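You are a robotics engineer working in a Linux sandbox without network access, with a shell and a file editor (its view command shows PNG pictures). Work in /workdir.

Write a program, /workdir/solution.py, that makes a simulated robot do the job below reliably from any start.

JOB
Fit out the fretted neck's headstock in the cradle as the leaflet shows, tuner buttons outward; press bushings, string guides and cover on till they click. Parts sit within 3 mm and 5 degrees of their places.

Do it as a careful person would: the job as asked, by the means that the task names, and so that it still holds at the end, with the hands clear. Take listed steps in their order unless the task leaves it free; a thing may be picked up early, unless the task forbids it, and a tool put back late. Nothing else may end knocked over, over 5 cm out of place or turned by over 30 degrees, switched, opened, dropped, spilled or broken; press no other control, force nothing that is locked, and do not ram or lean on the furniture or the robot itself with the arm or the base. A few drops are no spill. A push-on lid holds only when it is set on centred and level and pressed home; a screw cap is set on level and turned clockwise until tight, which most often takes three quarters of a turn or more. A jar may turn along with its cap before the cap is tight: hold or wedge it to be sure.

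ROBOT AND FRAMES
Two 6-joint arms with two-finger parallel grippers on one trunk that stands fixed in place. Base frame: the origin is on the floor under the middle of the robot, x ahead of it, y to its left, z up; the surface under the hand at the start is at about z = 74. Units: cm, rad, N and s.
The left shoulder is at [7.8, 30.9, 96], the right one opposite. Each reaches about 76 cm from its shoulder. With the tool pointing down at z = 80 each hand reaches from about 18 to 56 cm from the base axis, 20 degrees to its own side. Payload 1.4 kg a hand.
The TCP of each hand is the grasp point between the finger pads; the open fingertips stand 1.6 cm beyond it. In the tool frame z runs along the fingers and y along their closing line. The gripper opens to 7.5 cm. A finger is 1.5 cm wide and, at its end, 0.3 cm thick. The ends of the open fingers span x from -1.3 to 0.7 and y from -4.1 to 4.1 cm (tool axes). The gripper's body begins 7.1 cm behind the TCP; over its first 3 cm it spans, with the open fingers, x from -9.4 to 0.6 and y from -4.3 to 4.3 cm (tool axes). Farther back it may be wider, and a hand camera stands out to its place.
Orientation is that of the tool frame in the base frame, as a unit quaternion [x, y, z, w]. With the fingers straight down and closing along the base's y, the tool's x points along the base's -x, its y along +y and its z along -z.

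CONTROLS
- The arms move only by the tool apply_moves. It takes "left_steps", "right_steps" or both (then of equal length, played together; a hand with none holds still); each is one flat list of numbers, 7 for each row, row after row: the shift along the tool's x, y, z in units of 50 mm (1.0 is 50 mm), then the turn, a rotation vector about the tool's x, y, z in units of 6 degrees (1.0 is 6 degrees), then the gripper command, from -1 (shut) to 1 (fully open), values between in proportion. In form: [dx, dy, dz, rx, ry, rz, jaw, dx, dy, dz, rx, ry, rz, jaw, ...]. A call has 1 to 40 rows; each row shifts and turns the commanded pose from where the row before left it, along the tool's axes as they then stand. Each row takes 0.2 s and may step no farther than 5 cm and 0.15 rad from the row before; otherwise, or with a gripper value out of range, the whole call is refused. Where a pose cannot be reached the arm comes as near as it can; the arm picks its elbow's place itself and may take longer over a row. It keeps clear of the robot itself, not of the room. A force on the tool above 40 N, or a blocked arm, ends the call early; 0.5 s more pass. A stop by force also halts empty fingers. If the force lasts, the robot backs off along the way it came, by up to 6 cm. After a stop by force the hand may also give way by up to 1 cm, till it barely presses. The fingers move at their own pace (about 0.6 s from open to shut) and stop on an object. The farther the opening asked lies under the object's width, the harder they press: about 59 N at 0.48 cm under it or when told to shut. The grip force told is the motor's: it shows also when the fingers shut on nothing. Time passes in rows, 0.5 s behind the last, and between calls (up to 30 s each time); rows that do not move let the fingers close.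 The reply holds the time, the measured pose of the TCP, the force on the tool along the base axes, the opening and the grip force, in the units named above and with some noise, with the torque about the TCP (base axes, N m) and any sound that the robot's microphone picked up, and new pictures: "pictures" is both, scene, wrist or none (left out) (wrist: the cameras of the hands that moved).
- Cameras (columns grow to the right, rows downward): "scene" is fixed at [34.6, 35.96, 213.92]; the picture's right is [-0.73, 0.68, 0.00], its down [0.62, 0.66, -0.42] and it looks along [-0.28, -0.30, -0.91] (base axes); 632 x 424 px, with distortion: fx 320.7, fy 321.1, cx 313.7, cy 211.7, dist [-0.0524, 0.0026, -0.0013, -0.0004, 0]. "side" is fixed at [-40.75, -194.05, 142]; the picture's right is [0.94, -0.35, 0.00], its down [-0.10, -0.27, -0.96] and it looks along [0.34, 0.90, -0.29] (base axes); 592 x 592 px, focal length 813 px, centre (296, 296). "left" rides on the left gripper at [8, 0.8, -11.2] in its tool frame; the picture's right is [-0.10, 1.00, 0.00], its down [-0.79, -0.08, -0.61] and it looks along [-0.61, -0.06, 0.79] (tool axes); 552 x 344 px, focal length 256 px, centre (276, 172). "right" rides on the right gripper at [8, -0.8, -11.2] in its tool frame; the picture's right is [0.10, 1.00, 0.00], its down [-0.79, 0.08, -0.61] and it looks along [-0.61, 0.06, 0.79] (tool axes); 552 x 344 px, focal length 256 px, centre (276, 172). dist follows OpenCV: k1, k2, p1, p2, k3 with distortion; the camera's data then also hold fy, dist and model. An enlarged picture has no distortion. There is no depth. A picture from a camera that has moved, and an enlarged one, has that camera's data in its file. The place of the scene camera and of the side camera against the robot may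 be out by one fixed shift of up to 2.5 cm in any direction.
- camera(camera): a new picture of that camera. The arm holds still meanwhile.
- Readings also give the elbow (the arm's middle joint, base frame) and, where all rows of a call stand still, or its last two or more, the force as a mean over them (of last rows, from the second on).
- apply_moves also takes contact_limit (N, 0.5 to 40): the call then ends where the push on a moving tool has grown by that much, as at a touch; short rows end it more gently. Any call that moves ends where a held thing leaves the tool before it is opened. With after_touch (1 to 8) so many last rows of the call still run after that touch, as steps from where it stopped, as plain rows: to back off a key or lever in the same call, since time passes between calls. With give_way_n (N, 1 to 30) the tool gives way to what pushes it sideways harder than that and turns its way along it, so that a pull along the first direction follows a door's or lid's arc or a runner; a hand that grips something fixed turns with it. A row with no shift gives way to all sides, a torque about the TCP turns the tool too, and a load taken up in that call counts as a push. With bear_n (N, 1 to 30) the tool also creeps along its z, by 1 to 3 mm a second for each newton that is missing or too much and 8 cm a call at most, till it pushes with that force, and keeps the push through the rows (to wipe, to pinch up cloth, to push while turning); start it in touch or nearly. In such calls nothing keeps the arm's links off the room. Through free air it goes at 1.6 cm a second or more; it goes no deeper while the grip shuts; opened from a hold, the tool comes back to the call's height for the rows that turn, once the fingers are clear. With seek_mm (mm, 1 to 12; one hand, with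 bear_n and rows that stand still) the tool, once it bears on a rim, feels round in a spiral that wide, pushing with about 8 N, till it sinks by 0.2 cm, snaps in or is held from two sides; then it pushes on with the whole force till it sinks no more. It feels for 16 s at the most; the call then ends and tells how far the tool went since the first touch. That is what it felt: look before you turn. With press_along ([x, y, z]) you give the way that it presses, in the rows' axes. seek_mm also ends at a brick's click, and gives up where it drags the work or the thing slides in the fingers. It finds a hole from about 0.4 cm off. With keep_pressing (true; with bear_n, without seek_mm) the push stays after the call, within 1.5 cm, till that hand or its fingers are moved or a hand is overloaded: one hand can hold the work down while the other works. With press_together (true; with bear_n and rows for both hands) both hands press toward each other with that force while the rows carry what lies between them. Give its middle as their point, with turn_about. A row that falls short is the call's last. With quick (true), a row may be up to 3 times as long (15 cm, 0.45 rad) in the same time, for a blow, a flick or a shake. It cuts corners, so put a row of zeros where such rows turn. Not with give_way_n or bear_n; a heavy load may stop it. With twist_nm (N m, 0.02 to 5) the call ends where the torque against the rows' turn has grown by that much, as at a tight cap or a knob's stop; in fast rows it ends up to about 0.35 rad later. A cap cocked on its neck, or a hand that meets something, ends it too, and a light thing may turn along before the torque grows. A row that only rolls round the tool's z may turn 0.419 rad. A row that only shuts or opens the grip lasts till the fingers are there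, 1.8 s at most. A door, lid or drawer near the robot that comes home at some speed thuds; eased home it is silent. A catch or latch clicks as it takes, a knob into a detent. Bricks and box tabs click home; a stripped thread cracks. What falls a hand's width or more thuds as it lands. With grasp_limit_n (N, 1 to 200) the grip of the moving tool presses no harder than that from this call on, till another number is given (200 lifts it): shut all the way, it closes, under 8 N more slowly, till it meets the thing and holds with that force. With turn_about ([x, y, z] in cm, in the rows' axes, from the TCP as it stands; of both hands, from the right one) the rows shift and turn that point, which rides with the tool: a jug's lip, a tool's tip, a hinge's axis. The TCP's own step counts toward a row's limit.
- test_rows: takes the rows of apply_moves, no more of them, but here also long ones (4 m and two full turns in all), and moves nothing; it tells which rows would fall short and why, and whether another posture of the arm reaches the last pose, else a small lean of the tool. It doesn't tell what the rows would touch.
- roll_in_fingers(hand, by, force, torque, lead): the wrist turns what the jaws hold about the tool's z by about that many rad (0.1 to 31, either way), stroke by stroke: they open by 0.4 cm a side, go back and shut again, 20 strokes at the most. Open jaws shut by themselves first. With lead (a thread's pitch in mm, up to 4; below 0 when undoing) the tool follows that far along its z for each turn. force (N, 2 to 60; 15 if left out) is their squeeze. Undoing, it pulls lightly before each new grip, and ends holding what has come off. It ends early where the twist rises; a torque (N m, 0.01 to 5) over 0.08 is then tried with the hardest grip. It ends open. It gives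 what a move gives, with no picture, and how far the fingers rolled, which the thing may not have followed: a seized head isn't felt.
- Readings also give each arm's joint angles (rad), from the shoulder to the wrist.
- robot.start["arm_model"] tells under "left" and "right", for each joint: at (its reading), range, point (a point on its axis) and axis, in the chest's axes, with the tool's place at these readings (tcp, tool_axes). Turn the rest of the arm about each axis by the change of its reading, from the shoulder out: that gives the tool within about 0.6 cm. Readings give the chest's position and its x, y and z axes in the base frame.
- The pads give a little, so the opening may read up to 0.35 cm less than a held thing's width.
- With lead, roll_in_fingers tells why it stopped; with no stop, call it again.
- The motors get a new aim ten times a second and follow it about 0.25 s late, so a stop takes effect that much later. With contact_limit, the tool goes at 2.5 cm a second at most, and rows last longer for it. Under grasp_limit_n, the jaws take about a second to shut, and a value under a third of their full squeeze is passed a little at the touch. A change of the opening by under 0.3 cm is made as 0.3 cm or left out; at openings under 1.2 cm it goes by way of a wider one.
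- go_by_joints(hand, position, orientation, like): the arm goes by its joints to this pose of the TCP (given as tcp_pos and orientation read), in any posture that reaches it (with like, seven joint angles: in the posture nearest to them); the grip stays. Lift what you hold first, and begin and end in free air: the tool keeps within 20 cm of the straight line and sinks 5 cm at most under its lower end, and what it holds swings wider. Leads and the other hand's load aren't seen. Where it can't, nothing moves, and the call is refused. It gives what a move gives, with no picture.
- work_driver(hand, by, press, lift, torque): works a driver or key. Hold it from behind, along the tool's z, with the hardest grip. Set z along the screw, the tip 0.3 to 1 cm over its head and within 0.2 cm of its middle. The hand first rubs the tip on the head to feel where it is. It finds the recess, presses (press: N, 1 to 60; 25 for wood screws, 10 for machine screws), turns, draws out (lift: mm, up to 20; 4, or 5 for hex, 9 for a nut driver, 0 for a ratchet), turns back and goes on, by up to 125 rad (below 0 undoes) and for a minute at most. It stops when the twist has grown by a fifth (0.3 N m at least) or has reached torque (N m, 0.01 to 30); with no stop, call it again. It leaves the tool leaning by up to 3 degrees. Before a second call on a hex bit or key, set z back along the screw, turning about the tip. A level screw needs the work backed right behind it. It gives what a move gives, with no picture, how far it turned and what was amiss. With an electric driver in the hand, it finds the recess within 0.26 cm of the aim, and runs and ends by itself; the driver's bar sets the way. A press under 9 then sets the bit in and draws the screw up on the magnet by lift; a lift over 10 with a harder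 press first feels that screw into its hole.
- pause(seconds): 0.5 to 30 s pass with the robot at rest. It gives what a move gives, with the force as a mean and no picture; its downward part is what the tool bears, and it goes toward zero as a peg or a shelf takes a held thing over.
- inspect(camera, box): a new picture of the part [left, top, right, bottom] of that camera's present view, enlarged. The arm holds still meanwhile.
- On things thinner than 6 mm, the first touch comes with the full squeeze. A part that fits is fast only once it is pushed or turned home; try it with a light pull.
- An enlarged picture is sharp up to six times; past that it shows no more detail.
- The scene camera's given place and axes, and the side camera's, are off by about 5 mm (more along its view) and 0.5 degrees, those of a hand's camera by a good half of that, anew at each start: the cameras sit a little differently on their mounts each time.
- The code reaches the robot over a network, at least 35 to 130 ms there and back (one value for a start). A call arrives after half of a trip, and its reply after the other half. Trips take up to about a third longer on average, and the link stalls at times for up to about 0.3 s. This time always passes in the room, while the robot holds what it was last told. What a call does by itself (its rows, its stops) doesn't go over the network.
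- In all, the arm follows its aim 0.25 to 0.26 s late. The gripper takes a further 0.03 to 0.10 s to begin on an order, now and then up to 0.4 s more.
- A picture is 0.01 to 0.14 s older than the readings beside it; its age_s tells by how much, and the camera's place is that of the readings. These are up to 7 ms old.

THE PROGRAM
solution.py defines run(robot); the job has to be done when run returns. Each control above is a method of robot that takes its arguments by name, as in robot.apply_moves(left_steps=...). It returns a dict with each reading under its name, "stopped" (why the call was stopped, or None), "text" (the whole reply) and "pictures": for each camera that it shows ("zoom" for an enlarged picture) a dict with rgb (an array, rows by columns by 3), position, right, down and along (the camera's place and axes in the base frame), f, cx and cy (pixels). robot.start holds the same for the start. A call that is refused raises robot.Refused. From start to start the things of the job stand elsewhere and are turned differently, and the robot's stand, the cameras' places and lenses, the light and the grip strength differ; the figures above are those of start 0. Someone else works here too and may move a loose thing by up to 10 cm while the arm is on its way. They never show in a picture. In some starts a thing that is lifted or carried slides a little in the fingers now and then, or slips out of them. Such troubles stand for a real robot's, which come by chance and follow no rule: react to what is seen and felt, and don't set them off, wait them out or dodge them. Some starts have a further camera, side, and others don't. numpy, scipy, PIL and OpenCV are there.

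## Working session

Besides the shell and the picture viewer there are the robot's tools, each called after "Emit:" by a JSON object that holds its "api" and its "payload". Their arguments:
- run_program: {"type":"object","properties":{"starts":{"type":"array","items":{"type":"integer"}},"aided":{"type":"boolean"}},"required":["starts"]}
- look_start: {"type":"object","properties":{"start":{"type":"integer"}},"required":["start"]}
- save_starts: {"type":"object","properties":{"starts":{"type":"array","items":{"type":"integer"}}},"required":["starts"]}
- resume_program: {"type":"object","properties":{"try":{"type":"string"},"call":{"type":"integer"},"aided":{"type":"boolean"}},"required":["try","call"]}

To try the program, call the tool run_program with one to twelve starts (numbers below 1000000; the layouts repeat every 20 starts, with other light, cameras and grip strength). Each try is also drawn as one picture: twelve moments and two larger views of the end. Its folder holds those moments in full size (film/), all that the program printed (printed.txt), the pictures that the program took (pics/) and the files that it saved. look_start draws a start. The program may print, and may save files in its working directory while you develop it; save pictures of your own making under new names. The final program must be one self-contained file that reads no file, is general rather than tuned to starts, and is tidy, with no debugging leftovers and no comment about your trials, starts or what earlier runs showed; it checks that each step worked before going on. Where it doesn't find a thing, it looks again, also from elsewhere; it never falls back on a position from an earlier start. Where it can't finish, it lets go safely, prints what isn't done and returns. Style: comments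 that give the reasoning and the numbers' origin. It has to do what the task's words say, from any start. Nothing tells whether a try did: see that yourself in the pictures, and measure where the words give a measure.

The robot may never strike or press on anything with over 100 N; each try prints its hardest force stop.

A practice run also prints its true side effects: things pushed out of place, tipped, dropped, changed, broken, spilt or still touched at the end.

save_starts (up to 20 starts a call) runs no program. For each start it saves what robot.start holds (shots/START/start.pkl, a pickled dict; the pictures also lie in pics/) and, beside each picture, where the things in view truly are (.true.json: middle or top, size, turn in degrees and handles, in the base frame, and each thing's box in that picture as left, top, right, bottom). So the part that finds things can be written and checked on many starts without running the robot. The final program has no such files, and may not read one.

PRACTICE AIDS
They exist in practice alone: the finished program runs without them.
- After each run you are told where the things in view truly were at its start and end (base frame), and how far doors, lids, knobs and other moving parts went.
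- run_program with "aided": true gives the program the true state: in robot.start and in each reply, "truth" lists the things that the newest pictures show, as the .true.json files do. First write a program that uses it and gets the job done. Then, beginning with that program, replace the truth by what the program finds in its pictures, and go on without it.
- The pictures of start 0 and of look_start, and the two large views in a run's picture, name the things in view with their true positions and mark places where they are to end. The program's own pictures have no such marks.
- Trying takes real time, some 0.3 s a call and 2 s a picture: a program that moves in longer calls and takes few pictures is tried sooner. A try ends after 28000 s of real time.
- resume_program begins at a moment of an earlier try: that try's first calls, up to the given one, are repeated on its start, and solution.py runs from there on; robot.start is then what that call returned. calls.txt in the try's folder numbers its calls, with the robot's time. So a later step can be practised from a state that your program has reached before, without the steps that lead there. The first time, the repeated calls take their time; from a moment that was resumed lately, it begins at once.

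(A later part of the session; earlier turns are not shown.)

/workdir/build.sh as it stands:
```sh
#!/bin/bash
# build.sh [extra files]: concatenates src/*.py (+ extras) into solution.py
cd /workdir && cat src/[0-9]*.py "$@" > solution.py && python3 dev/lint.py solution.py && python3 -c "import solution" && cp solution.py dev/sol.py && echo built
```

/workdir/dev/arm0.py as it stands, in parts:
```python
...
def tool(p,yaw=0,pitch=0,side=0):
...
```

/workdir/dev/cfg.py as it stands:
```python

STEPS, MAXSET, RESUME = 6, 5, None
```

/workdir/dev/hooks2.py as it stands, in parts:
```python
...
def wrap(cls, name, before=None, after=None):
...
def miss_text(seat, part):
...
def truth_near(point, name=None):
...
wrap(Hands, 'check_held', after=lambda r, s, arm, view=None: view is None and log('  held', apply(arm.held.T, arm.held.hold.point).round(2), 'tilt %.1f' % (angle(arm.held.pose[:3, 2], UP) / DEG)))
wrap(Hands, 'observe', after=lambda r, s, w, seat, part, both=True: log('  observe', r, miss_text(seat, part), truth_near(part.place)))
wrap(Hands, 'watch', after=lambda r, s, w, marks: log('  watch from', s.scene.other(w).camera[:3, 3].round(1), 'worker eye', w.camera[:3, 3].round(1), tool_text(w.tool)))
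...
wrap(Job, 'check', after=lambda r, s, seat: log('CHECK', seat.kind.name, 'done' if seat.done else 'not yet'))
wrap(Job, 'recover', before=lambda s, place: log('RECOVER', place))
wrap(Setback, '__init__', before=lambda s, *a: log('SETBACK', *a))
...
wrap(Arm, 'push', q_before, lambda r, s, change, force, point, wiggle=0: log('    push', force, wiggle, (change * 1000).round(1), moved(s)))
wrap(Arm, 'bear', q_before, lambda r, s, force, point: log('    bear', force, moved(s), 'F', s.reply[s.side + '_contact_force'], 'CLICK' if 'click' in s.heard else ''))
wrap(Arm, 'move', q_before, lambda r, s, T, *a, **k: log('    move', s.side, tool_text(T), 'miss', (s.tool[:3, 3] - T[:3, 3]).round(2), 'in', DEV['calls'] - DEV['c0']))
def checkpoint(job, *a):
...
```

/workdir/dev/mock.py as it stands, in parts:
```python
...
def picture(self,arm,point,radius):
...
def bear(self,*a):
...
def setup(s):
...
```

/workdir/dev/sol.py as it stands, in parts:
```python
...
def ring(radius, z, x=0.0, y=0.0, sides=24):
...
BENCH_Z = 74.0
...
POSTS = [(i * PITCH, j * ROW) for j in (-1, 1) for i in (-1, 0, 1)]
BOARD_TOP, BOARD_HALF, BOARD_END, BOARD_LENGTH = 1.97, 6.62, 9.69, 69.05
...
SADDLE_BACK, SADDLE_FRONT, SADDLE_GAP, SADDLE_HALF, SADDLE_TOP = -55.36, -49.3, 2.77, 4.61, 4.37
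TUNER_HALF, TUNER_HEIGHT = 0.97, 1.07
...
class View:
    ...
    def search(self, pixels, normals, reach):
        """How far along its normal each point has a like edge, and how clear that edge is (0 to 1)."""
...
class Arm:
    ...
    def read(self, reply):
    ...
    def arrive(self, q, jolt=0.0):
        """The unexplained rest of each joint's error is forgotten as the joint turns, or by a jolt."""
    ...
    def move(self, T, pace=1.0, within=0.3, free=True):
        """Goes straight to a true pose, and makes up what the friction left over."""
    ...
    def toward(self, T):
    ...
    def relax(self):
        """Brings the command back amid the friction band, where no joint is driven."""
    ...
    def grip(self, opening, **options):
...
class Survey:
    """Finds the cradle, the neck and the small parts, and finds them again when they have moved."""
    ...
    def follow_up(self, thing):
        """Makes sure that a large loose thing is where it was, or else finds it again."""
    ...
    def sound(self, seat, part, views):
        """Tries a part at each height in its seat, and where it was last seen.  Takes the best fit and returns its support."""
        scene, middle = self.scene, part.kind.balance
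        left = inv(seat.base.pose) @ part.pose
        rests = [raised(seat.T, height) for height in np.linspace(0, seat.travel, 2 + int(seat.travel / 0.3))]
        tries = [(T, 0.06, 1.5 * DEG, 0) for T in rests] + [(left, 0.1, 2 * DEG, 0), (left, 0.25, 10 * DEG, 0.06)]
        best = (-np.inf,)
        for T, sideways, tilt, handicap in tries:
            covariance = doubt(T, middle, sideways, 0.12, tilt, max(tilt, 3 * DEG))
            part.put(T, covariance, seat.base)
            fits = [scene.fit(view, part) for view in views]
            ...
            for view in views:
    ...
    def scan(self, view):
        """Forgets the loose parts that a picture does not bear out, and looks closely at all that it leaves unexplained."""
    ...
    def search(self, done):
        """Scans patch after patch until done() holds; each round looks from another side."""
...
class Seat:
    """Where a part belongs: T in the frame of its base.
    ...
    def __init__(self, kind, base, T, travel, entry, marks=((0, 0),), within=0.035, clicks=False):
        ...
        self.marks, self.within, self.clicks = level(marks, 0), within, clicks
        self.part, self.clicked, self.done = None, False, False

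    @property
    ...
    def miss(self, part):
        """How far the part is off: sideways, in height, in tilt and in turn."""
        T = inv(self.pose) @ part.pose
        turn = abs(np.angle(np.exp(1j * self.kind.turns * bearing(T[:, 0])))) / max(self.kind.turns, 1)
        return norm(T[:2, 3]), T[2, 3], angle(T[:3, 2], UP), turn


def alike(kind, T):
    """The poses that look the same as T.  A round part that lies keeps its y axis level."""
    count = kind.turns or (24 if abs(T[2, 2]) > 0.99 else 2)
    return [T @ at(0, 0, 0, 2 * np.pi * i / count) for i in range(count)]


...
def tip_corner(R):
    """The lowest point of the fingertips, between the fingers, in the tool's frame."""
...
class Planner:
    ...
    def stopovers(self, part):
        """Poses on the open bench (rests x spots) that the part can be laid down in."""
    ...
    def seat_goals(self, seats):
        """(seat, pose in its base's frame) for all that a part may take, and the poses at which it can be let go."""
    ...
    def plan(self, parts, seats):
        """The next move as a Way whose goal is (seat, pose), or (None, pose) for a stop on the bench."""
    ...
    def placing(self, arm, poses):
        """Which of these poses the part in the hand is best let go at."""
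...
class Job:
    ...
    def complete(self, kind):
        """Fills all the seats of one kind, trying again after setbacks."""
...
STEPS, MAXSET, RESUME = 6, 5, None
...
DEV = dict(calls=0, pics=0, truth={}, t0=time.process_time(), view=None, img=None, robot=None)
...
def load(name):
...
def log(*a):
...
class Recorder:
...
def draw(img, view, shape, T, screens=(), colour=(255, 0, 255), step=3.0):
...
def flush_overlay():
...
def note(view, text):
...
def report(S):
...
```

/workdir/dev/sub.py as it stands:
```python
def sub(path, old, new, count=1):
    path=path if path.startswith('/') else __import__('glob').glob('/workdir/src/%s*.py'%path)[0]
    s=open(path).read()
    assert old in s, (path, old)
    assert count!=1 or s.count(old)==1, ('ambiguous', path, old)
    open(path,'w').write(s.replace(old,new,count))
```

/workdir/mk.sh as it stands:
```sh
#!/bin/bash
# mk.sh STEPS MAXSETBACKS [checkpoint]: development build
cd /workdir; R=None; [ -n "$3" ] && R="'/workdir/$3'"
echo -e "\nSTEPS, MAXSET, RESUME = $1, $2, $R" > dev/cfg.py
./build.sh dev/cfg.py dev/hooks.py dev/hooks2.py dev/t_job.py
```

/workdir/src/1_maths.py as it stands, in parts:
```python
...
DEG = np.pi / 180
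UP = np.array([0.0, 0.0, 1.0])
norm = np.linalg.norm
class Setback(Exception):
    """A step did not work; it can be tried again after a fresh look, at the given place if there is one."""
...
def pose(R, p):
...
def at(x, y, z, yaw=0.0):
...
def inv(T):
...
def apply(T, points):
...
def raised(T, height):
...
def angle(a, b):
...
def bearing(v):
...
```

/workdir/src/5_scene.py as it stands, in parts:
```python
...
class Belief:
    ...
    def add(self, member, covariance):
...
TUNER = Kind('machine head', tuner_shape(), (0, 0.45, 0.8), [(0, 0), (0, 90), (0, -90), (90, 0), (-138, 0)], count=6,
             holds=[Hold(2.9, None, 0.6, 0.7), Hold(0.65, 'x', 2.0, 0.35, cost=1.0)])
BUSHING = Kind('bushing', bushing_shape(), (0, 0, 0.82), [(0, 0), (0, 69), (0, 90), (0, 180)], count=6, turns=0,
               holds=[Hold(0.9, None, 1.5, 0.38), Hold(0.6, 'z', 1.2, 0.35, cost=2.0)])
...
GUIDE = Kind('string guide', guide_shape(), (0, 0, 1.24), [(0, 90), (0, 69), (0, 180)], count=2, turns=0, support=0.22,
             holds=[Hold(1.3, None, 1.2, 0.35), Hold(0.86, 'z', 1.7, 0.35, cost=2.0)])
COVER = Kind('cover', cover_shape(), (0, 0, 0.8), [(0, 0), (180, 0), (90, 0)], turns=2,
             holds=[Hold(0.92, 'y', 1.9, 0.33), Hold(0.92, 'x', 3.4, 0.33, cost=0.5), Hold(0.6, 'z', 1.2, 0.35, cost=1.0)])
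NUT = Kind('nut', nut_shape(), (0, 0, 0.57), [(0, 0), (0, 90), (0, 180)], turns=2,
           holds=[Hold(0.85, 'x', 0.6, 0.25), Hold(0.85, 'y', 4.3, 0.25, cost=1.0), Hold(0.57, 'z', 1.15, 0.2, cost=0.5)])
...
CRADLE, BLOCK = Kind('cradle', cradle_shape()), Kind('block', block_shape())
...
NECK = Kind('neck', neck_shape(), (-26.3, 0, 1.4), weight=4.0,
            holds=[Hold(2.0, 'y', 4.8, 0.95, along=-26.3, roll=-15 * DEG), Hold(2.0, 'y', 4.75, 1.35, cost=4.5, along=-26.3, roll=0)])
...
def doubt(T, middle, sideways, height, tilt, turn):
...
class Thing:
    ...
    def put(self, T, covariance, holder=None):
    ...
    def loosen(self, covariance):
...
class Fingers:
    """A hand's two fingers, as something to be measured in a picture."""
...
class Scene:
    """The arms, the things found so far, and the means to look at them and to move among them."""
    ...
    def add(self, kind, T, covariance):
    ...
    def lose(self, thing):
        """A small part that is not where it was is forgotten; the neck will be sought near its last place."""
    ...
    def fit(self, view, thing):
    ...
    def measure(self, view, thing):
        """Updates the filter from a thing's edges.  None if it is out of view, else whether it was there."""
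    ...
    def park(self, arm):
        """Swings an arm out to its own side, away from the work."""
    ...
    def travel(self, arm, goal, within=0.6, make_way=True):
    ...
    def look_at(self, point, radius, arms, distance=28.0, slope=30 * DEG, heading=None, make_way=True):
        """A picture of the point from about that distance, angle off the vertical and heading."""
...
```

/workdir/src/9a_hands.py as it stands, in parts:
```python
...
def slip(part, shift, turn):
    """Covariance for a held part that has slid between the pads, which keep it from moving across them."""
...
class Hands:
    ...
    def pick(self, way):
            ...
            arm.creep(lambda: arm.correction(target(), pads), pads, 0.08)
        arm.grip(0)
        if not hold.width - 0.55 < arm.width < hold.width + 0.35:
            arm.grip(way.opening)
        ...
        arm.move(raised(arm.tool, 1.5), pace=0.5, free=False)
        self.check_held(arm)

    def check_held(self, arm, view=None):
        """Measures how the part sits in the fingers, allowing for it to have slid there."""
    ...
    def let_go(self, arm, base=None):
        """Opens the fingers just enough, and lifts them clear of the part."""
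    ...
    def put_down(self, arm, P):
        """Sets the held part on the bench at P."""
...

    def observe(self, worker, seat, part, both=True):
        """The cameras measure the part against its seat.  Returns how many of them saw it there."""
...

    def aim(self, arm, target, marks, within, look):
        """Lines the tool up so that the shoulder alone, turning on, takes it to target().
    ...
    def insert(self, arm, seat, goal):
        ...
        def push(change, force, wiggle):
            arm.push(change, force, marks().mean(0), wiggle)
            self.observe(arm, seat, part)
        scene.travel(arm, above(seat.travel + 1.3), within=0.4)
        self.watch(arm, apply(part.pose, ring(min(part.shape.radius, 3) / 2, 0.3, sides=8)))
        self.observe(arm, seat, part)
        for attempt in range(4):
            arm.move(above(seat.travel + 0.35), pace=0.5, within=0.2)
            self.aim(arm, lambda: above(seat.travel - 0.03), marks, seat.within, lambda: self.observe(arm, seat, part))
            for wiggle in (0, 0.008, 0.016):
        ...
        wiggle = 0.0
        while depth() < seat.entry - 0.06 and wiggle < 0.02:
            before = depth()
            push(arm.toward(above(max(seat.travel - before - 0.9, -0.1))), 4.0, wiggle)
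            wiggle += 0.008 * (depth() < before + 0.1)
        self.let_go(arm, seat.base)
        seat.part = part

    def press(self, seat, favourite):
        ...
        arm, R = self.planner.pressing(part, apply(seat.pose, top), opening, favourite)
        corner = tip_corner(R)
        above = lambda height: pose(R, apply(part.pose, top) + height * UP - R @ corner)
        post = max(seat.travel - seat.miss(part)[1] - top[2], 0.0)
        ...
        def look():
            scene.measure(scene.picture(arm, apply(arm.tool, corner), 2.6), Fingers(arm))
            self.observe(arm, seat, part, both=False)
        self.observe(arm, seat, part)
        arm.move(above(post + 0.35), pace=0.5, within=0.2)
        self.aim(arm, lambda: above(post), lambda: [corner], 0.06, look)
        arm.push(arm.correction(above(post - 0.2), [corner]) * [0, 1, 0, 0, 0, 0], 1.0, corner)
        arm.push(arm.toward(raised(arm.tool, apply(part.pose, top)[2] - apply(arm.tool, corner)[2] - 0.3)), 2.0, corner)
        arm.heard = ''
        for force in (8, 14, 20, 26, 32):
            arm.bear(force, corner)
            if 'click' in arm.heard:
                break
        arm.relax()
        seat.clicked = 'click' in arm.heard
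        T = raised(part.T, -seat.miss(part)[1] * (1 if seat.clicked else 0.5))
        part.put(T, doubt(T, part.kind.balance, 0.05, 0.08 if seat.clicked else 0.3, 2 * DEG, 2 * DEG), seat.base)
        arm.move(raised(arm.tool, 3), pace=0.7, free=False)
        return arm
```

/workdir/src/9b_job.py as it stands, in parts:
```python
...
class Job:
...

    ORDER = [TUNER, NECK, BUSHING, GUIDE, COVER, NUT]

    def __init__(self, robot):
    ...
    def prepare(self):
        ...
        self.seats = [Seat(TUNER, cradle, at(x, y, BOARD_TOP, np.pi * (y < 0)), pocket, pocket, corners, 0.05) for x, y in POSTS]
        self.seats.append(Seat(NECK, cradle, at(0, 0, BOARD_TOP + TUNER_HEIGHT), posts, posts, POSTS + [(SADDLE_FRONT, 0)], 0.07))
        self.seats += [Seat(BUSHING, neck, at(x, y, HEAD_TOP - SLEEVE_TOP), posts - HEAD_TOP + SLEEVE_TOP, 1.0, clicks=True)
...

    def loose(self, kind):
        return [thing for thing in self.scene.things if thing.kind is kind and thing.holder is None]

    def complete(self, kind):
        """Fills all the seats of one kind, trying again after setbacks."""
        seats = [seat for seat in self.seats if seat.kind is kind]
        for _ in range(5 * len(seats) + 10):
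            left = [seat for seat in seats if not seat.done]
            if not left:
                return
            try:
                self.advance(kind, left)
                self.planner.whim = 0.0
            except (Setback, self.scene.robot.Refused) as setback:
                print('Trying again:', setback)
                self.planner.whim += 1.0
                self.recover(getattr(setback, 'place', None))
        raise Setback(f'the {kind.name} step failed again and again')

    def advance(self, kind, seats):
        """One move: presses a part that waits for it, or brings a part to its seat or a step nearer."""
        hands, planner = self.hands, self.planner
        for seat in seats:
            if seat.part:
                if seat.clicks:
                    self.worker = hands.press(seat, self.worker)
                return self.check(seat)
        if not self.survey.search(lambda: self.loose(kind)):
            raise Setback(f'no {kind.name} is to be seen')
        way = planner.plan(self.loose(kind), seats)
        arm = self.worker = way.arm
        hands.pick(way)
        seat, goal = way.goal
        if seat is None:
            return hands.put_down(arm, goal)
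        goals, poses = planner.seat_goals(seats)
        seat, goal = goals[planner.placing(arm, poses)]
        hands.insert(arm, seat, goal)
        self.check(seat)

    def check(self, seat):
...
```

```bash
cd /workdir/dev && cat > /tmp/e4.py <<'E'
from sub import sub
old=open('/workdir/src/9a_hands.py').read()
a=old.index('    def observe(self'); b=old.index('    def aim(self')
sub('9a',old[a:b],'''    def view_seat(self, arm, worker, seat, part):
        """A picture of a part and its seat, in which the base and the parts already on it have been measured."""
        scene = self.scene
        middle, radius = (apply(seat.pose, seat.travel * UP) + apply(part.pose, UP)) / 2, max(2.6, part.shape.radius + 0.5)
        if part is scene.neck:
            middle, radius = (part.place, 12) if arm is worker else (middle, 6.5)
        view = scene.picture(arm, middle, radius)
        if scene.measure(view, seat.base) is False:
            arm.arrive(arm.q, jolt=1.0)
            scene.measure(view, seat.base)
        for other in scene.parts:
            if other is not part and other.holder and norm((other.place - middle)[:2]) < radius - 1:
                scene.measure(view, other)
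        return view

    def observe(self, worker, seat):
        """Both cameras measure the held part against its seat."""
        scene, part = self.scene, worker.held
        part.loosen(slip(part, 0.04, 2 * DEG))
        for arm in (worker, scene.other(worker)):
            view = self.view_seat(arm, worker, seat, part)
            if arm is worker or part is scene.neck:
                self.check_held(worker, view)
            else:
                scene.measure(view, part)

''')
sub('9a','''            self.observe(arm, seat, part)
        scene.travel(arm, above(seat.travel + 1.3), within=0.4)
        self.watch(arm, apply(part.pose, ring(min(part.shape.radius, 3) / 2, 0.3, sides=8)))
        self.observe(arm, seat, part)
''','''            self.observe(arm, seat)
        scene.travel(arm, above(seat.travel + 1.3), within=0.4)
        self.watch(arm, apply(part.pose, ring(min(part.shape.radius, 3) / 2, 0.3, sides=8)))
        self.observe(arm, seat)
        clicks = arm.clicks
''')
sub('9a','lambda: self.observe(arm, seat, part))','lambda: self.observe(arm, seat))')
sub('9a','''        while depth() < seat.entry - 0.06 and wiggle < 0.02:
            before = depth()
            push(arm.toward(above(max(seat.travel - before - 0.9, -0.1))), 4.0, wiggle)
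            wiggle += 0.008 * (depth() < before + 0.1)
        self.let_go(arm, seat.base)
        seat.part = part
''','''        while depth() < seat.entry - 0.06 and wiggle < (0.02 if depth() > seat.entry - 0.25 else 0.045):
            before = depth()
            push(arm.toward(above(max(seat.travel - before - 0.9, -0.1))), 4.0, min(wiggle, 0.024))
            wiggle += 0.008 * (depth() < before + 0.1)
        if depth() < seat.entry - 0.25:
            raise Setback(f'the {part.kind.name} stuck on its way in')
        seat.part, seat.clicked, seat.presses = part, arm.clicks > clicks, 0
        self.let_go(arm, seat.base)
''')
sub('9a','''            scene.measure(scene.picture(arm, apply(arm.tool, corner), 2.6), Fingers(arm))
            self.observe(arm, seat, part, both=False)
        self.observe(arm, seat, part)
''','''            scene.measure(scene.picture(arm, apply(arm.tool, corner), 2.6), Fingers(arm))
            scene.measure(self.view_seat(arm, arm, seat, part), part)
        for eye in scene.arms:
            scene.measure(self.view_seat(eye, arm, seat, part), part)
''')
sub('9a','''        arm.heard = ''
        for force in (8, 14, 20, 26, 32):
            arm.bear(force, corner)
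            if 'click' in arm.heard:
                break
        arm.relax()
        seat.clicked = 'click' in arm.heard
        T = raised(part.T, -seat.miss(part)[1] * (1 if seat.clicked else 0.5))
        part.put(T, doubt(T, part.kind.balance, 0.05, 0.08 if seat.clicked else 0.3, 2 * DEG, 2 * DEG), seat.base)
        arm.move(raised(arm.tool, 3), pace=0.7, free=False)
''','''        with contextlib.suppress(Halt):               # at some 30 N the robot counts the arm as blocked
            for force in (8, 14, 19, 24, 28, 32):
                if arm.clicks == clicks:
                    arm.bear(force, corner)
        arm.relax()
        seat.clicked, seat.presses = arm.clicks > clicks, seat.presses + 1
        arm.move(raised(arm.tool, 3), pace=0.7, free=False)
''')
sub('9a','''        corner = tip_corner(R)
        above = lambda height: pose(R, apply(part.pose, top)''','''        corner, clicks = tip_corner(R), arm.clicks
        above = lambda height: pose(R, apply(part.pose, top)''')
sub('9a','''        self.check_held(arm)
        arm.move(raised(P, 0.35)''','''        with contextlib.suppress(Setback):            # however it sits in the fingers, it has to be set down
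            self.check_held(arm)
        arm.move(raised(P, 0.35)''')
sub('9a','''        arm.grip(0)
        if not hold.width''','''        if part is scene.neck and part.pose[2, 3] < BENCH_Z + 0.3:
            scene.berth = part.pose
        arm.grip(0)
        if not hold.width''')
sub('8','''        self.part, self.clicked, self.done = None, False, False
''','''        self.part, self.clicked, self.presses, self.done = None, False, 0, False
''')
sub('8','''        """How far the part is off: sideways, in height, in tilt and in turn."""
        T = inv(self.pose) @ part.pose
        turn = abs(np.angle(np.exp(1j * self.kind.turns * bearing(T[:, 0])))) / max(self.kind.turns, 1)
        return norm(T[:2, 3]), T[2, 3], angle(T[:3, 2], UP), turn
''','''        """How far the part is off: sideways, in height, in tilt and in turn."""
        T = inv(self.pose) @ part.pose
        turn = abs(np.angle(np.exp(1j * self.kind.turns * bearing(T[:, 0])))) / max(self.kind.turns, 1)
        return norm(T[:2, 3]), T[2, 3], angle(T[:3, 2], UP), turn

    def holds(self, part):
        """The job allows 3 mm and 5 degrees; a part that is truly home is well within that."""
        sideways, height, tilt, turn = self.miss(part)
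        ends = apply(inv(self.pose) @ part.pose, self.marks)[:, 2]
        return sideways < 0.25 and abs(height) < 0.17 and max(tilt, turn) < 4.5 * DEG and ends.max() < 0.17 + 0.01 * norm(self.marks)
''')
old=open('/workdir/src/9b_job.py').read()
a=old.index('    def loose(self')
sub('9b',old[a:],'''    def loose(self, kind):
        return [thing for thing in self.scene.things if thing.kind is kind and thing.holder is None]

    def work(self):
        """Goes on with the first step that is not done, and looks each step over before the next."""
        step, trouble, setbacks = None, None, 0
        for _ in range(self.MOVES):
            left = [seat for seat in self.seats if not seat.done]
            kind = left[0].kind if left else None
            try:
                if trouble:
                    self.recover(getattr(trouble, 'place', None), kind)
                elif not self.seats:
                    self.prepare()
                elif step and step is not kind:
                    self.review(step)
                    step = None
                elif left:
                    step = kind
                    self.advance(kind, [seat for seat in left if seat.kind is kind])
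                else:
                    return
                trouble = None
                if sum(not seat.done for seat in self.seats) < len(left):
                    setbacks = 0
            except (Setback, Halt, self.scene.robot.Refused) as setback:
                print('Setback:', setback)
                trouble, setbacks = setback, setbacks + 1
                if setbacks > self.PATIENCE:
                    return
            self.planner.whim = float(setbacks)

    def advance(self, kind, seats):
        """One move: presses a part that waits for it, or brings a part to its seat or a step nearer."""
        hands, planner = self.hands, self.planner
        for seat in seats:
            if seat.part:
                self.worker = hands.press(seat, self.worker)
                return self.check(seat)
        if not self.survey.search(lambda: self.loose(kind)):
            raise Setback(f'no {kind.name} is to be seen')
        way = planner.plan(self.loose(kind), seats)
        arm = self.worker = way.arm
        hands.pick(way)
        seat, goal = way.goal
        if seat is None:
            return hands.put_down(arm, goal)
        goals, poses = planner.seat_goals(seats)
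        seat, goal = goals[planner.placing(arm, poses)]
        hands.insert(arm, seat, goal)
        self.check(seat)

    def check(self, seat):
        """Looks with both cameras, from where they are, at a part that has just been left in its seat."""
        self.judge(seat, [self.hands.view_seat(arm, self.worker, seat, seat.part) for arm in self.scene.arms])
        if not seat.part:
            raise Setback(f'the {seat.kind.name} is not in its seat', seat.pose[:3, 3])

    def judge(self, seat, views):
        """Decides whether a seat is done, holds a part that waits to be pressed, or is empty."""
        scene = self.scene
        part = seat.part or scene.add(seat.kind, seat.pose, np.zeros((6, 6)))
        seen = self.survey.sound(seat, part, views) > 1.3 * seat.kind.support
        sideways, height, tilt, _ = seat.miss(part)
        # A click proves a push fit.  If none was heard, a part that three hard pushes leave flush counts as home.
        seat.done = seat.clicked or seen and seat.holds(part) and (not seat.clicks or seat.presses >= 3)
        waits = seen and seat.clicks and seat.presses < 4 and sideways < 0.25 and height < seat.travel - 0.1 and tilt < 15 * DEG
        seat.part = part if seat.done or waits else None
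        if seat.part is None:
            if seen:
                part.put(part.pose, doubt(part.pose, np.zeros(3), 0.3, 0.1, *[4 * DEG / max(part.shape.radius, 2)] * 2))
            else:
                scene.lose(part)

    def review(self, kind):
        """Looks afresh, from two sides, at the seats of one kind that no click has proved."""
        scene = self.scene
        seats = [seat for seat in self.seats if seat.kind is kind and not seat.clicked and (seat.part or kind is not NECK)]
        if not seats:
            return
        views, middle = [], apply(seats[0].base.pose, np.mean([seat.T[:3, 3] for seat in seats], 0) + UP)
        sights = [(middle, 7.5, 40, -50), (middle, 7.5, 40, 50)]
        if kind is NECK:
            sights[0] = apply(scene.neck.pose, [SADDLE_FRONT - 2, 0, 1.5]), 7.5, 50, 0
        for point, radius, slope, heading in sights:
            views.append(scene.look_at(point, radius, scene.free_arms, 28, slope * DEG, heading * DEG))
            scene.measure(views[-1], seats[0].base)
        for seat in seats:
            # A loose part that lies over a seat would pass for one that is in it.
            if seat.part or all(norm((part.pose - seat.pose)[:2, 3]) > 1 for part in self.loose(kind)):
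                self.judge(seat, views)

    def free_hands(self):
        """Lifts the hands off the work and sets down what they hold.  Returns the place of a part that fell, if any."""
        scene, place = self.scene, None
        for arm in scene.arms:
            arm.relax()
            if arm.held and arm.width < arm.held.hold.width - 0.5:
                place = arm.held.place
                scene.lose(arm.held)
                arm.held = None
            if arm.tool[2, 3] < BENCH_Z + 9:
                arm.move(raised(arm.tool, 3), pace=0.5, free=False)
            if arm.held:
                stops = self.planner.stopovers(arm.held).reshape(-1, 4, 4)
                self.hands.put_down(arm, stops[self.planner.placing(arm, stops)])
        return place

    def recover(self, place, kind):
        """Frees the hands and brings what is known up to date: the large things, the seats, the place where something was amiss."""
        scene, places = self.scene, [place, self.free_hands()]
        if not self.seats:
            return
        for thing in self.loose(NECK) + self.loose(BLOCK):
            self.survey.follow_up(thing)
        for step in {kind, TUNER if kind is NECK and scene.neck.pose[2, 3] < BENCH_Z + 1 else kind}:
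            self.review(step)
        for place in places:
            if place is not None:
                self.survey.scan(scene.look_at(np.r_[place[:2], BENCH_Z + 1], 12, scene.arms, 34, 20 * DEG))

    def leave(self):
        """Lets go of everything, swings both arms away, and says what is not done."""
        failures = Setback, Halt, self.scene.robot.Refused
        with contextlib.suppress(*failures):
            self.free_hands()
        for arm in self.scene.arms:
            with contextlib.suppress(*failures):
                self.scene.park(arm)
        left = collections.Counter(seat.kind.name for seat in self.seats if not seat.done)
        if not self.seats:
            print('Not done: the cradle and the neck were not found.')
        elif left:
            print('Not done:', ', '.join(f'{count} x {name}' for name, count in left.items()))
        else:
            print('All parts are fitted.')


def run(robot):
    job = Job(robot)
    job.work()
    job.leave()
''')
sub('9b','''    ORDER = [TUNER, NECK, BUSHING, GUIDE, COVER, NUT]
''','''    MOVES, PATIENCE = 200, 12                         # a smooth job takes some 40 moves; setbacks in a row before giving up
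''')
sub('9b','POSTS + [(SADDLE_FRONT, 0)], 0.07))','POSTS + [(SADDLE_FRONT, 0)], 0.07))')
sub('9b','''        self.seats.append(Seat(NECK, cradle, at(0, 0, BOARD_TOP + TUNER_HEIGHT), posts, posts, POSTS''','''        self.seats.append(Seat(NECK, cradle, at(0, 0, BOARD_TOP + TUNER_HEIGHT), posts, posts - 0.1, POSTS''')
E
PYTHONPATH=. python3 /tmp/e4.py; cat > t_job.py <<'E'


def run(robot):
    import traceback
    robot = Recorder(robot)
    job = None
    try:
        if RESUME:
            job = load(RESUME)
            DEV['calls'] = int(RESUME[-8:-4])
        else:
            job = Job(robot)
        job.work()
        checkpoint(job)
        job.leave()
    except StopIteration:
        print('stopped by limit', collections.Counter(s.kind.name for s in job.seats if not s.done))
    except Exception:
        print(traceback.format_exc()[-1500:])
    flush_overlay()
    print(DEV['calls'], DEV['pics'])


def _limit(*a, **k):
    DEV['setbacks'] = DEV.get('setbacks', 0) + 1
    if DEV['setbacks'] > MAXSET:
        raise StopIteration


wrap(Job, 'recover', before=_limit)
wrap(Job, 'prepare', after=lambda r, job: report(job.scene))
E
python3 - <<'E'
from sub import sub
h='/workdir/dev/hooks2.py'
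sub(h,"""wrap(Hands, 'observe', after=lambda r, s, w, seat, part, both=True: log('  observe', r, miss_text(seat, part), truth_near(part.place)))""",
"""wrap(Hands, 'observe', after=lambda r, s, w, seat: log('  observe', miss_text(seat, w.held), truth_near(w.held.place)))
wrap(Survey, 'sound', after=lambda r, s, seat, part, views: log('  sound', seat.kind.name, seat.T[:2, 3].round(1), '%.2f' % r, miss_text(seat, part), truth_near(part.place)))
wrap(Job, 'review', before=lambda s, kind: log('REVIEW', kind and kind.name), after=lambda r, s, kind: log('  seats', ''.join('D' if x.done else 'w' if x.part else '-' for x in s.seats)))
wrap(Survey, 'follow_up', after=lambda r, s, t: log('  follow_up', t.kind.name, t.pose[:3, 3].round(2)))
wrap(Halt, '__init__', before=lambda s, *a: log('HALT', *a))
_measure = Scene.measure


def measure_hook(self, view, thing):
    r = _measure(self, view, thing)
    if r is False:
        f = self.fit(view, thing)
        note(view, 'FAILED %s s%.2f n%d z%.1f' % (thing.kind.name, f.support, f.count, f.surprise))
        if view is DEV['view'] and DEV['img'] is not None:
            draw(DEV['img'], view, f.shape, f.T, f.screens, (255, 0, 0), 5)
        if thing.holder:
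            log('      failed', thing.kind.name, view.arm.side, 's%.2f n%d z%.1f' % (f.support, f.count, f.surprise))
    return r


Scene.measure = measure_hook""")
sub(h,"lambda s, place: log('RECOVER', place)","lambda s, place, kind: log('RECOVER', place)")
sub(h,"'CLICK' if 'click' in s.heard else ''","'clicks', s.clicks")
E
cat mock.py
```

```text
"""Flow test: perfect arms, no pictures."""
import sys; sys.path.insert(0,'/workdir'); sys.path.insert(0,'/workdir/dev')
from data import *
import sol, traceback
np.set_printoptions(precision=3, suppress=True, linewidth=170)
class Refused(Exception): pass
class FakeRobot:
    Refused=Refused
    def __init__(s,st): s.start=st; s.state={k:v for k,v in st.items() if k.startswith(('left_','right_'))}; s.rows=0
    def test_rows(s,**k): DEV['calls']+=1; return dict(text='ok')
    def apply_moves(s,pictures=None,**k):
        DEV['calls']+=1
        for arm in s.scene.arms:
            rows=k.get(arm.side+'_steps')
            if rows is None: continue
            rows=np.reshape(rows,(-1,7)); s.rows+=len(rows)+2.5
            assert len(rows)<=40 and norm(rows[:,:3],axis=1).max()<=1 and norm(rows[:,3:6],axis=1).max()*6*DEG<=0.15 and abs(rows[:,6]).max()<=1
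            T=arm.command; q=np.array(s.state[arm.side+'_joint angles'])[arm.kin.MOVING]; aim=arm.aim
            for r in rows:
                T=T@twist(np.r_[r[:3]*5,r[3:6]*6*DEG]); aim=arm.kin.refine(T,aim)
                a=aim-arm.bias(aim)
                q=np.clip(q,a-arm.FRICTION,a+arm.FRICTION)
            if s.block: q=s.block(arm,q)
            T=arm.kin.forward(q); full=np.zeros(7); full[arm.kin.MOVING]=q
            w=(rows[-1,6]+1)*3.75
            if w<0.05 and s.width: w=s.width
            s.state.update({arm.side+'_joint angles':full,arm.side+'_tcp_pos':T[:3,3],arm.side+'_orientation':Rotation.from_matrix(T[:3,:3]).as_quat(),arm.side+'_width':w})
        return dict(s.state,stopped=None,text='click' if s.block else '')
    block=None; width=0
def picture(self,arm,point,radius):
    DEV['pics']+=1; DEV['calls']+=1
    v=View(dict(rgb=np.zeros((344,552,3)),f=256,cx=276,cy=172)); v.arm=arm
    X=apply(inv(arm.camera),point); u=v.project(X)
    if not v.inside(u): log('!!! point out of view',arm.side,u)
    return v
Scene.picture=picture
Scene.measure=lambda s,v,t: True
Scene.accept=None
Survey.scan=lambda s,v: None
sol.Evidence=type('E',(),dict(__init__=lambda *a:None,identify=lambda *a:None))
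_pick=Hands.pick
def pick(self,way):
    R.width=way.hold.width-0.2
    try: return _pick(self,way)
    finally: pass
Hands.pick=pick
_lg=Hands.let_go
def let_go(self,arm,base=None):
    R.width=0; return _lg(self,arm,base)
Hands.let_go=let_go
_bear=Arm.bear
def bear(self,*a):
    q0=self.q; R.block=lambda arm,q:q0
    _bear(self,*a); R.block=None
Arm.bear=bear
def setup(s):
    global R
    st=pickle.load(open('/workdir/shots/%d/start.pkl'%s,'rb')); R=FakeRobot(st); DEV['robot']=R
    J=Job(R); S=R.scene=J.scene
    for t in pickle.load(open('/workdir/runs/014_start%d/label.pkl'%s,'rb'))['truth']:
        k=KN[t['name']]; T=tpose(t)
        if T is None:
            rest=min(k.rests,key=lambda r:abs(np.arccos(r[2,2])/DEG-t['tilt'])); T=at(*t['centre'][:2],74.0 if t['centre'][2]<75.3 else 75.32,t['yaw']*DEG)@rest
        th=Thing(S.belief,k,T,np.eye(6)*1e-4)
        if k is CRADLE: S.cradle=th
        elif k is NECK: S.neck=th
        elif k is BLOCK: S.block=th
        else: S.parts.append(th)
    J.survey.find_fixtures=J.survey.calibrate=lambda:None
    _s=J.survey.search
    J.survey.search=lambda done,points=None: bool(done())
    return J
if __name__=='__main__':
    for s in map(int,sys.argv[1:]):
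        DEV.update(calls=0,pics=0,t0=time.process_time())
        J=setup(s); J.prepare()
        try:
            for kind in J.ORDER: J.complete(kind)
        except Setback as e: log('FAILED',e)
        log('END',s,'robot time %.0f'%(R.rows*0.2))
```

```bash
cd /workdir/dev && python3 - <<'E'
from sub import sub
sub('7','''        scene, middle = self.scene, part.kind.balance
        left = inv(seat.base.pose) @ part.pose
''','''        scene, left = self.scene, inv(seat.base.pose) @ part.pose
''')
sub('7','''        for T, sideways, tilt, handicap in tries:
            covariance = doubt(T, middle, sideways, 0.12, tilt, max(tilt, 3 * DEG))
''','''        for T, sideways, tilt, handicap in tries[:1] if seat.clicked else tries:
            covariance = doubt(T, np.zeros(3), sideways, 0.12, *np.array([tilt, max(tilt, 3 * DEG)]) * min(1, 10 / part.shape.radius))
''')
m='/workdir/dev/mock.py'
sub(m,"text='click' if s.block","text='heard: snap' if s.block")
sub(m,"Scene.accept=None","""Scene.accept=None
def sound(s,seat,part,views):
    if not seat.part: return 0
    part.put(raised(seat.T,0.12*(seat.clicks and not seat.clicked)),np.eye(6)*1e-4,seat.base); return 0.7
Survey.sound=sound
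Survey.follow_up=lambda *a:None""")
sub(m,"""        J=setup(s); J.prepare()
        try:
            for kind in J.ORDER: J.complete(kind)
        except Setback as e: log('FAILED',e)
""","""        J=setup(s); J.work(); J.leave()
""")
E
cd ..; ./mk.sh 6 8; for s in 0 1 2 3 4 5 6; do python3 dev/mock.py $s > /tmp/m$s.txt 2>&1 & if [ $((s%2)) = 1 ]; then wait; fi; done; wait; for s in 0 1 2 3 4 5 6; do echo == $s; grep -h "PLAN neck\|STOPOVER\|SETBACK\|Error\|END\|!!!\|Not done\|File" /tmp/m$s.txt | cut -c1-170 | head -14; done
```

```text
built
== 0
[c237 p90 cpu4] PLAN neck [ 34.  -38.1  75.4] right cost 6.1 hold 1 yaw -268 pitch -30 open 5.8 seat [0. 0. 3.]
[c663 p259 cpu13] PLAN string guide [ 24.  -15.7  74.6] right cost 7.3 hold 0 yaw 45 pitch -15 open 2.2 STOPOVER [ 27.6 -16.7  74.2]
[c748 p288 cpu15] SETBACK no grasp for a string guide
[c757 p290 cpu16] SETBACK no grasp for a string guide
[c765 p292 cpu16] SETBACK no grasp for a string guide
[c773 p294 cpu16] SETBACK no grasp for a string guide
[c781 p296 cpu17] SETBACK no grasp for a string guide
[c789 p298 cpu17] SETBACK no grasp for a string guide
[c797 p300 cpu17] SETBACK no grasp for a string guide
[c805 p302 cpu18] SETBACK no grasp for a string guide
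[c813 p304 cpu18] SETBACK no grasp for a string guide
  File "/workdir/dev/mock.py", line 81, in <module>
  File "/workdir/dev/sol.py", line 2273, in work
  File "/workdir/dev/sol.py", line 2564, in outer
== 1
[c169 p70 cpu3] PLAN machine head [65.6 36.1 74.8] left cost 8.7 hold 0 yaw 0 pitch 35 open 1.6 STOPOVER [38.2 11.2 74. ]
[c228 p91 cpu4] PLAN neck [ 44.5 -27.   75.4] right cost 6.3 hold 0 yaw -269 pitch 5 open 5.8 seat [0. 0. 3.]
[c653 p260 cpu11] PLAN string guide [38.4 21.2 74.6] left cost 7.7 hold 0 yaw -21 pitch 15 open 2.2 STOPOVER [37.6 15.8 74.2]
[c732 p289 cpu13] PLAN string guide [35.8  3.8 74.6] right cost 7.7 hold 0 yaw 30 pitch 15 open 2.2 STOPOVER [39.3 -6.8 74.2]
[c817 p318 cpu15] PLAN cover [45.7 11.7 74.8] left cost 24.1 hold 0 yaw -55 pitch 0 open 2.9 STOPOVER [38.2  0.3 74. ]
[c840 p323 cpu16] PLAN cover [38.2  0.3 74.8] right cost 24.0 hold 0 yaw 20 pitch 5 open 2.9 STOPOVER [ 38.2 -14.7  74. ]
[c861 p328 cpu16] PLAN cover [ 38.2 -14.7  74.8] right cost 24.0 hold 0 yaw 40 pitch 0 open 2.9 STOPOVER [ 38.2 -14.7  74. ]
[c880 p333 cpu17] PLAN cover [ 38.2 -14.7  74.8] right cost 24.0 hold 0 yaw 20 pitch 0 open 2.9 STOPOVER [ 38.2 -14.7  74. ]
[c899 p338 cpu18] PLAN cover [ 38.2 -14.7  74.8] right cost 24.0 hold 0 yaw 20 pitch 0 open 2.9 STOPOVER [ 38.2 -14.7  74. ]
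[c918 p343 cpu18] PLAN cover [ 38.2 -14.7  74.8] right cost 24.0 hold 0 yaw 20 pitch 0 open 2.9 STOPOVER [ 38.2 -14.7  74. ]
[c937 p348 cpu19] PLAN cover [ 38.2 -14.7  74.8] right cost 24.0 hold 0 yaw 20 pitch 0 open 2.9 STOPOVER [ 38.2 -14.7  74. ]
[c956 p353 cpu19] PLAN cover [ 38.2 -14.7  74.8] right cost 24.0 hold 0 yaw 20 pitch 0 open 2.9 STOPOVER [ 38.2 -14.7  74. ]
[c975 p358 cpu20] PLAN cover [ 38.2 -14.7  74.8] right cost 24.0 hold 0 yaw 20 pitch 0 open 2.9 STOPOVER [ 38.2 -14.7  74. ]
[c994 p363 cpu20] PLAN cover [ 38.2 -14.7  74.8] right cost 24.0 hold 0 yaw 20 pitch 0 open 2.9 STOPOVER [ 38.2 -14.7  74. ]
== 2
[c227 p86 cpu5] PLAN neck [ 39.  -34.3  75.4] right cost 6.4 hold 0 yaw -89 pitch 5 open 5.8 seat [0. 0. 3.]
[c588 p231 cpu14] SETBACK no grasp for a bushing
[c597 p233 cpu14] SETBACK no grasp for a bushing
[c601 p235 cpu14] SETBACK no grasp for a bushing
[c605 p237 cpu15] SETBACK no grasp for a bushing
[c609 p239 cpu15] SETBACK no grasp for a bushing
[c613 p241 cpu16] SETBACK no grasp for a bushing
[c617 p243 cpu16] SETBACK no grasp for a bushing
[c621 p245 cpu17] SETBACK no grasp for a bushing
[c625 p247 cpu17] SETBACK no grasp for a bushing
  File "/workdir/dev/mock.py", line 81, in <module>
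  File "/workdir/dev/sol.py", line 2273, in work
  File "/workdir/dev/sol.py", line 2564, in outer
  File "/workdir/dev/sol.py", line 2683, in _limit
== 3
[c184 p70 cpu4] PLAN machine head [39.2 17.4 74.8] left cost 5.1 hold 0 yaw 30 pitch 0 open 1.6 STOPOVER [32.9  8.  74. ]
[c245 p91 cpu6] PLAN neck [ 37.  -36.5  75.4] right cost 6.3 hold 0 yaw 270 pitch 5 open 5.8 seat [0. 0. 3.]
[c668 p260 cpu15] PLAN string guide [50.8 24.9 74.6] left cost 7.6 hold 0 yaw -33 pitch 15 open 2.2 STOPOVER [34.1 -1.4 74.2]
[c753 p289 cpu17] PLAN string guide [42.9  5.1 74.6] left cost 9.0 hold 0 yaw 65 pitch -15 open 2.2 STOPOVER [32.1 13.9 74.2]
[c838 p318 cpu19] PLAN cover [60.4 12.2 76.1] left cost 8.0 hold 1 yaw -45 pitch 35 open 4.4 STOPOVER [33.2 -8.2 74. ]
[c934 p347 cpu21] PLAN nut [55.  14.4 75.9] left cost 8.3 hold 0 yaw 96 pitch -10 open 1.6 STOPOVER [33.2  6.8 74. ]
[c1018 p371 cpu23] END 3 robot time 1210
== 4
[c203 p86 cpu4] PLAN neck [ 43.  -32.9  75.4] right cost 6.4 hold 0 yaw -269 pitch 5 open 5.8 seat [0. 0. 3.]
[c558 p231 cpu13] SETBACK no grasp for a bushing
[c565 p233 cpu13] SETBACK no grasp for a bushing
[c569 p235 cpu14] SETBACK no grasp for a bushing
[c573 p237 cpu14] SETBACK no grasp for a bushing
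[c577 p239 cpu15] SETBACK no grasp for a bushing
[c581 p241 cpu15] SETBACK no grasp for a bushing
[c585 p243 cpu16] SETBACK no grasp for a bushing
[c589 p245 cpu16] SETBACK no grasp for a bushing
[c593 p247 cpu17] SETBACK no grasp for a bushing
  File "/workdir/dev/mock.py", line 81, in <module>
  File "/workdir/dev/sol.py", line 2273, in work
  File "/workdir/dev/sol.py", line 2564, in outer
  File "/workdir/dev/sol.py", line 2683, in _limit
== 5
[c233 p94 cpu7] PLAN neck [ 25.8 -33.1  75.4] right cost 5.6 hold 1 yaw -269 pitch -25 open 5.8 seat [0. 0. 3.]
[c285 p117 cpu9] SETBACK no clear way for the right arm
[c294 p119 cpu10] SETBACK no clear way for the right arm
[c302 p121 cpu11] SETBACK no clear way for the right arm
[c310 p123 cpu12] SETBACK no clear way for the right arm
[c318 p125 cpu13] SETBACK no clear way for the right arm
[c326 p127 cpu14] SETBACK no clear way for the right arm
[c334 p129 cpu15] SETBACK no clear way for the right arm
[c342 p131 cpu16] SETBACK no clear way for the right arm
[c350 p133 cpu17] SETBACK no clear way for the right arm
  File "/workdir/dev/mock.py", line 81, in <module>
  File "/workdir/dev/sol.py", line 2273, in work
  File "/workdir/dev/sol.py", line 2564, in outer
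  File "/workdir/dev/sol.py", line 2683, in _limit
== 6
[c239 p90 cpu5] PLAN neck [ 32.1 -42.8  75.4] right cost 6.2 hold 1 yaw -265 pitch -30 open 5.8 seat [0. 0. 3.]
[c672 p259 cpu17] PLAN string guide [38.7 22.9 74.6] left cost 7.4 hold 0 yaw 8 pitch 15 open 2.2 STOPOVER [28.8 -1.7 74.2]
[c757 p288 cpu19] PLAN string guide [50.2 22.8 74.6] left cost 7.4 hold 0 yaw 13 pitch 15 open 2.2 STOPOVER [28.8 -1.7 74.2]
[c958 p359 cpu24] END 6 robot time 1100
```

```bash
cd /workdir; grep -B12 -m1 -A12 SETBACK /tmp/m5.txt | cut -c1-200; python3 - <<'E'
import sys; sys.path.insert(0,'dev')
from data import *
np.set_printoptions(precision=2, suppress=True, linewidth=200)
for s in range(7):
    tr=pickle.load(open('/workdir/runs/014_start%d/label.pkl'%s,'rb'))['truth']
    print(s,[ (t['name'][-5:],t['centre'],t['tilt']) for t in tr if t['name'] in('neck cradle','bushing block') or (t['name']=='tuner bushing' and t['tilt']>10) or t['name']=='string guide'])
E
```

```text
[c269 p109 cpu8]   observe xy [-0.118 -0.059] h 2.348 tilt 0.6 turn 0.0 sd [0.989 1.585 1.382 7.226 2.819 2.537] 
[c271 p109 cpu8]     push 4.0 0.0 [ -0.   16.3  14.2 -40.5  -0.3  -0.1] got [  0.   16.2  14.1 -40.6   0.    0. ] tcp [ 0.104  0.047 -1.01 ] in 2
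[c273 p111 cpu8]   observe xy [ 0.008 -0.002] h 1.448 tilt 0.0 turn 0.0 sd [0.995 1.6   1.386 7.517 2.837 2.539] 
[c275 p111 cpu8]     push 4.0 0.0 [ -0.   19.2   6.7 -25.7  -0.3  -0.1] got [  0.   19.1   6.6 -25.8   0.    0. ] tcp [ 0.001  0.    -0.9  ] in 2
[c277 p113 cpu8]   observe xy [ 0.009 -0.002] h 0.549 tilt 0.0 turn 0.0 sd [0.998 1.611 1.392 7.797 2.855 2.541] 
[c279 p113 cpu8]     push 4.0 0.0 [ -0.   14.3   4.1 -18.1  -0.3  -0.1] got [  0.   14.2   4.  -18.2   0.    0. ] tcp [ 0.     0.    -0.648] in 2
[c281 p115 cpu8]   observe xy [ 0.01  -0.002] h -0.099 tilt 0.0 turn 0.0 sd [1.001 1.619 1.399 8.067 2.873 2.543] 
[c281 p115 cpu8]   let go
[c282 p115 cpu8]   grip right 5.45 -> 5.45
[c283 p115 cpu8]     move right [ 42.98 -24.77  82.47] lean26 miss [ 0.02 -0.02  0.02] in 1
[c285 p117 cpu8] CHECK neck done
[c285 p117 cpu8] REVIEW neck
[c285 p117 cpu9] SETBACK no clear way for the right arm
Setback: no clear way for the right arm
[c285 p117 cpu9] RECOVER None
[c288 p117 cpu9]     move right [ 43.   -24.79  85.49] lean26 miss [0.01 0.   0.  ] in 1
[c288 p117 cpu9] REVIEW bushing
[c294 p119 cpu9]   seats DDDDDDD----------
[c294 p119 cpu9] REVIEW neck
[c294 p119 cpu10] SETBACK no clear way for the right arm
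Setback: no clear way for the right arm
[c294 p119 cpu10] RECOVER None
[c296 p119 cpu10] REVIEW bushing
[c302 p121 cpu10]   seats DDDDDDD----------
[c302 p121 cpu10] REVIEW neck
0 [('guide', [24.0, -15.7, 74.6], 90), ('guide', [50.2, 10.1, 74.5], 69), ('block', [49.2, 16.0, 75.1], 0), ('radle', [47.8, -28, 76.2], 0)]
1 [('guide', [38.4, 21.2, 74.6], 90), ('guide', [35.8, 3.8, 74.6], 90), ('radle', [57.8, -18, 76.2], 0), ('block', [np.float64(59.11), np.float64(25.55), 75.1], 0)]
2 [('shing', [53.3, 27.0, 74.6], 69), ('guide', [60.7, 30.7, 74.6], 90), ('guide', [35.2, 21.7, 74.6], 90), ('radle', [57.8, -23.0, 76.2], 0), ('block', [59.2, 21.0, 75.1], 0)]
3 [('guide', [50.8, 24.9, 74.6], 90), ('guide', [42.9, 5.1, 74.6], 90), ('block', [54.2, 16.0, 75.1], 0), ('radle', [52.8, -28, 76.2], 0)]
4 [('shing', [50.7, 16.3, 74.6], 70), ('guide', [54.5, 30.2, 74.6], 90), ('guide', [62.1, 14.0, 74.6], 90), ('radle', [57.8, -23, 76.2], 0), ('block', [np.float64(59.19), np.float64(21.01), 75.1], 0)]
5 [('guide', [45.0, 14.3, 74.6], 90), ('guide', [29.3, 16.7, 74.6], 90), ('radle', [42.8, -23, 76.2], 0), ('block', [np.float64(44.24), np.float64(21.02), 75.1], 0)]
6 [('guide', [50.2, 22.8, 74.6], 90), ('guide', [38.7, 22.9, 74.6], 90), ('block', [46.6, 13.8, 75.1], 0), ('radle', [47.8, -28.0, 76.2], 0)]
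```

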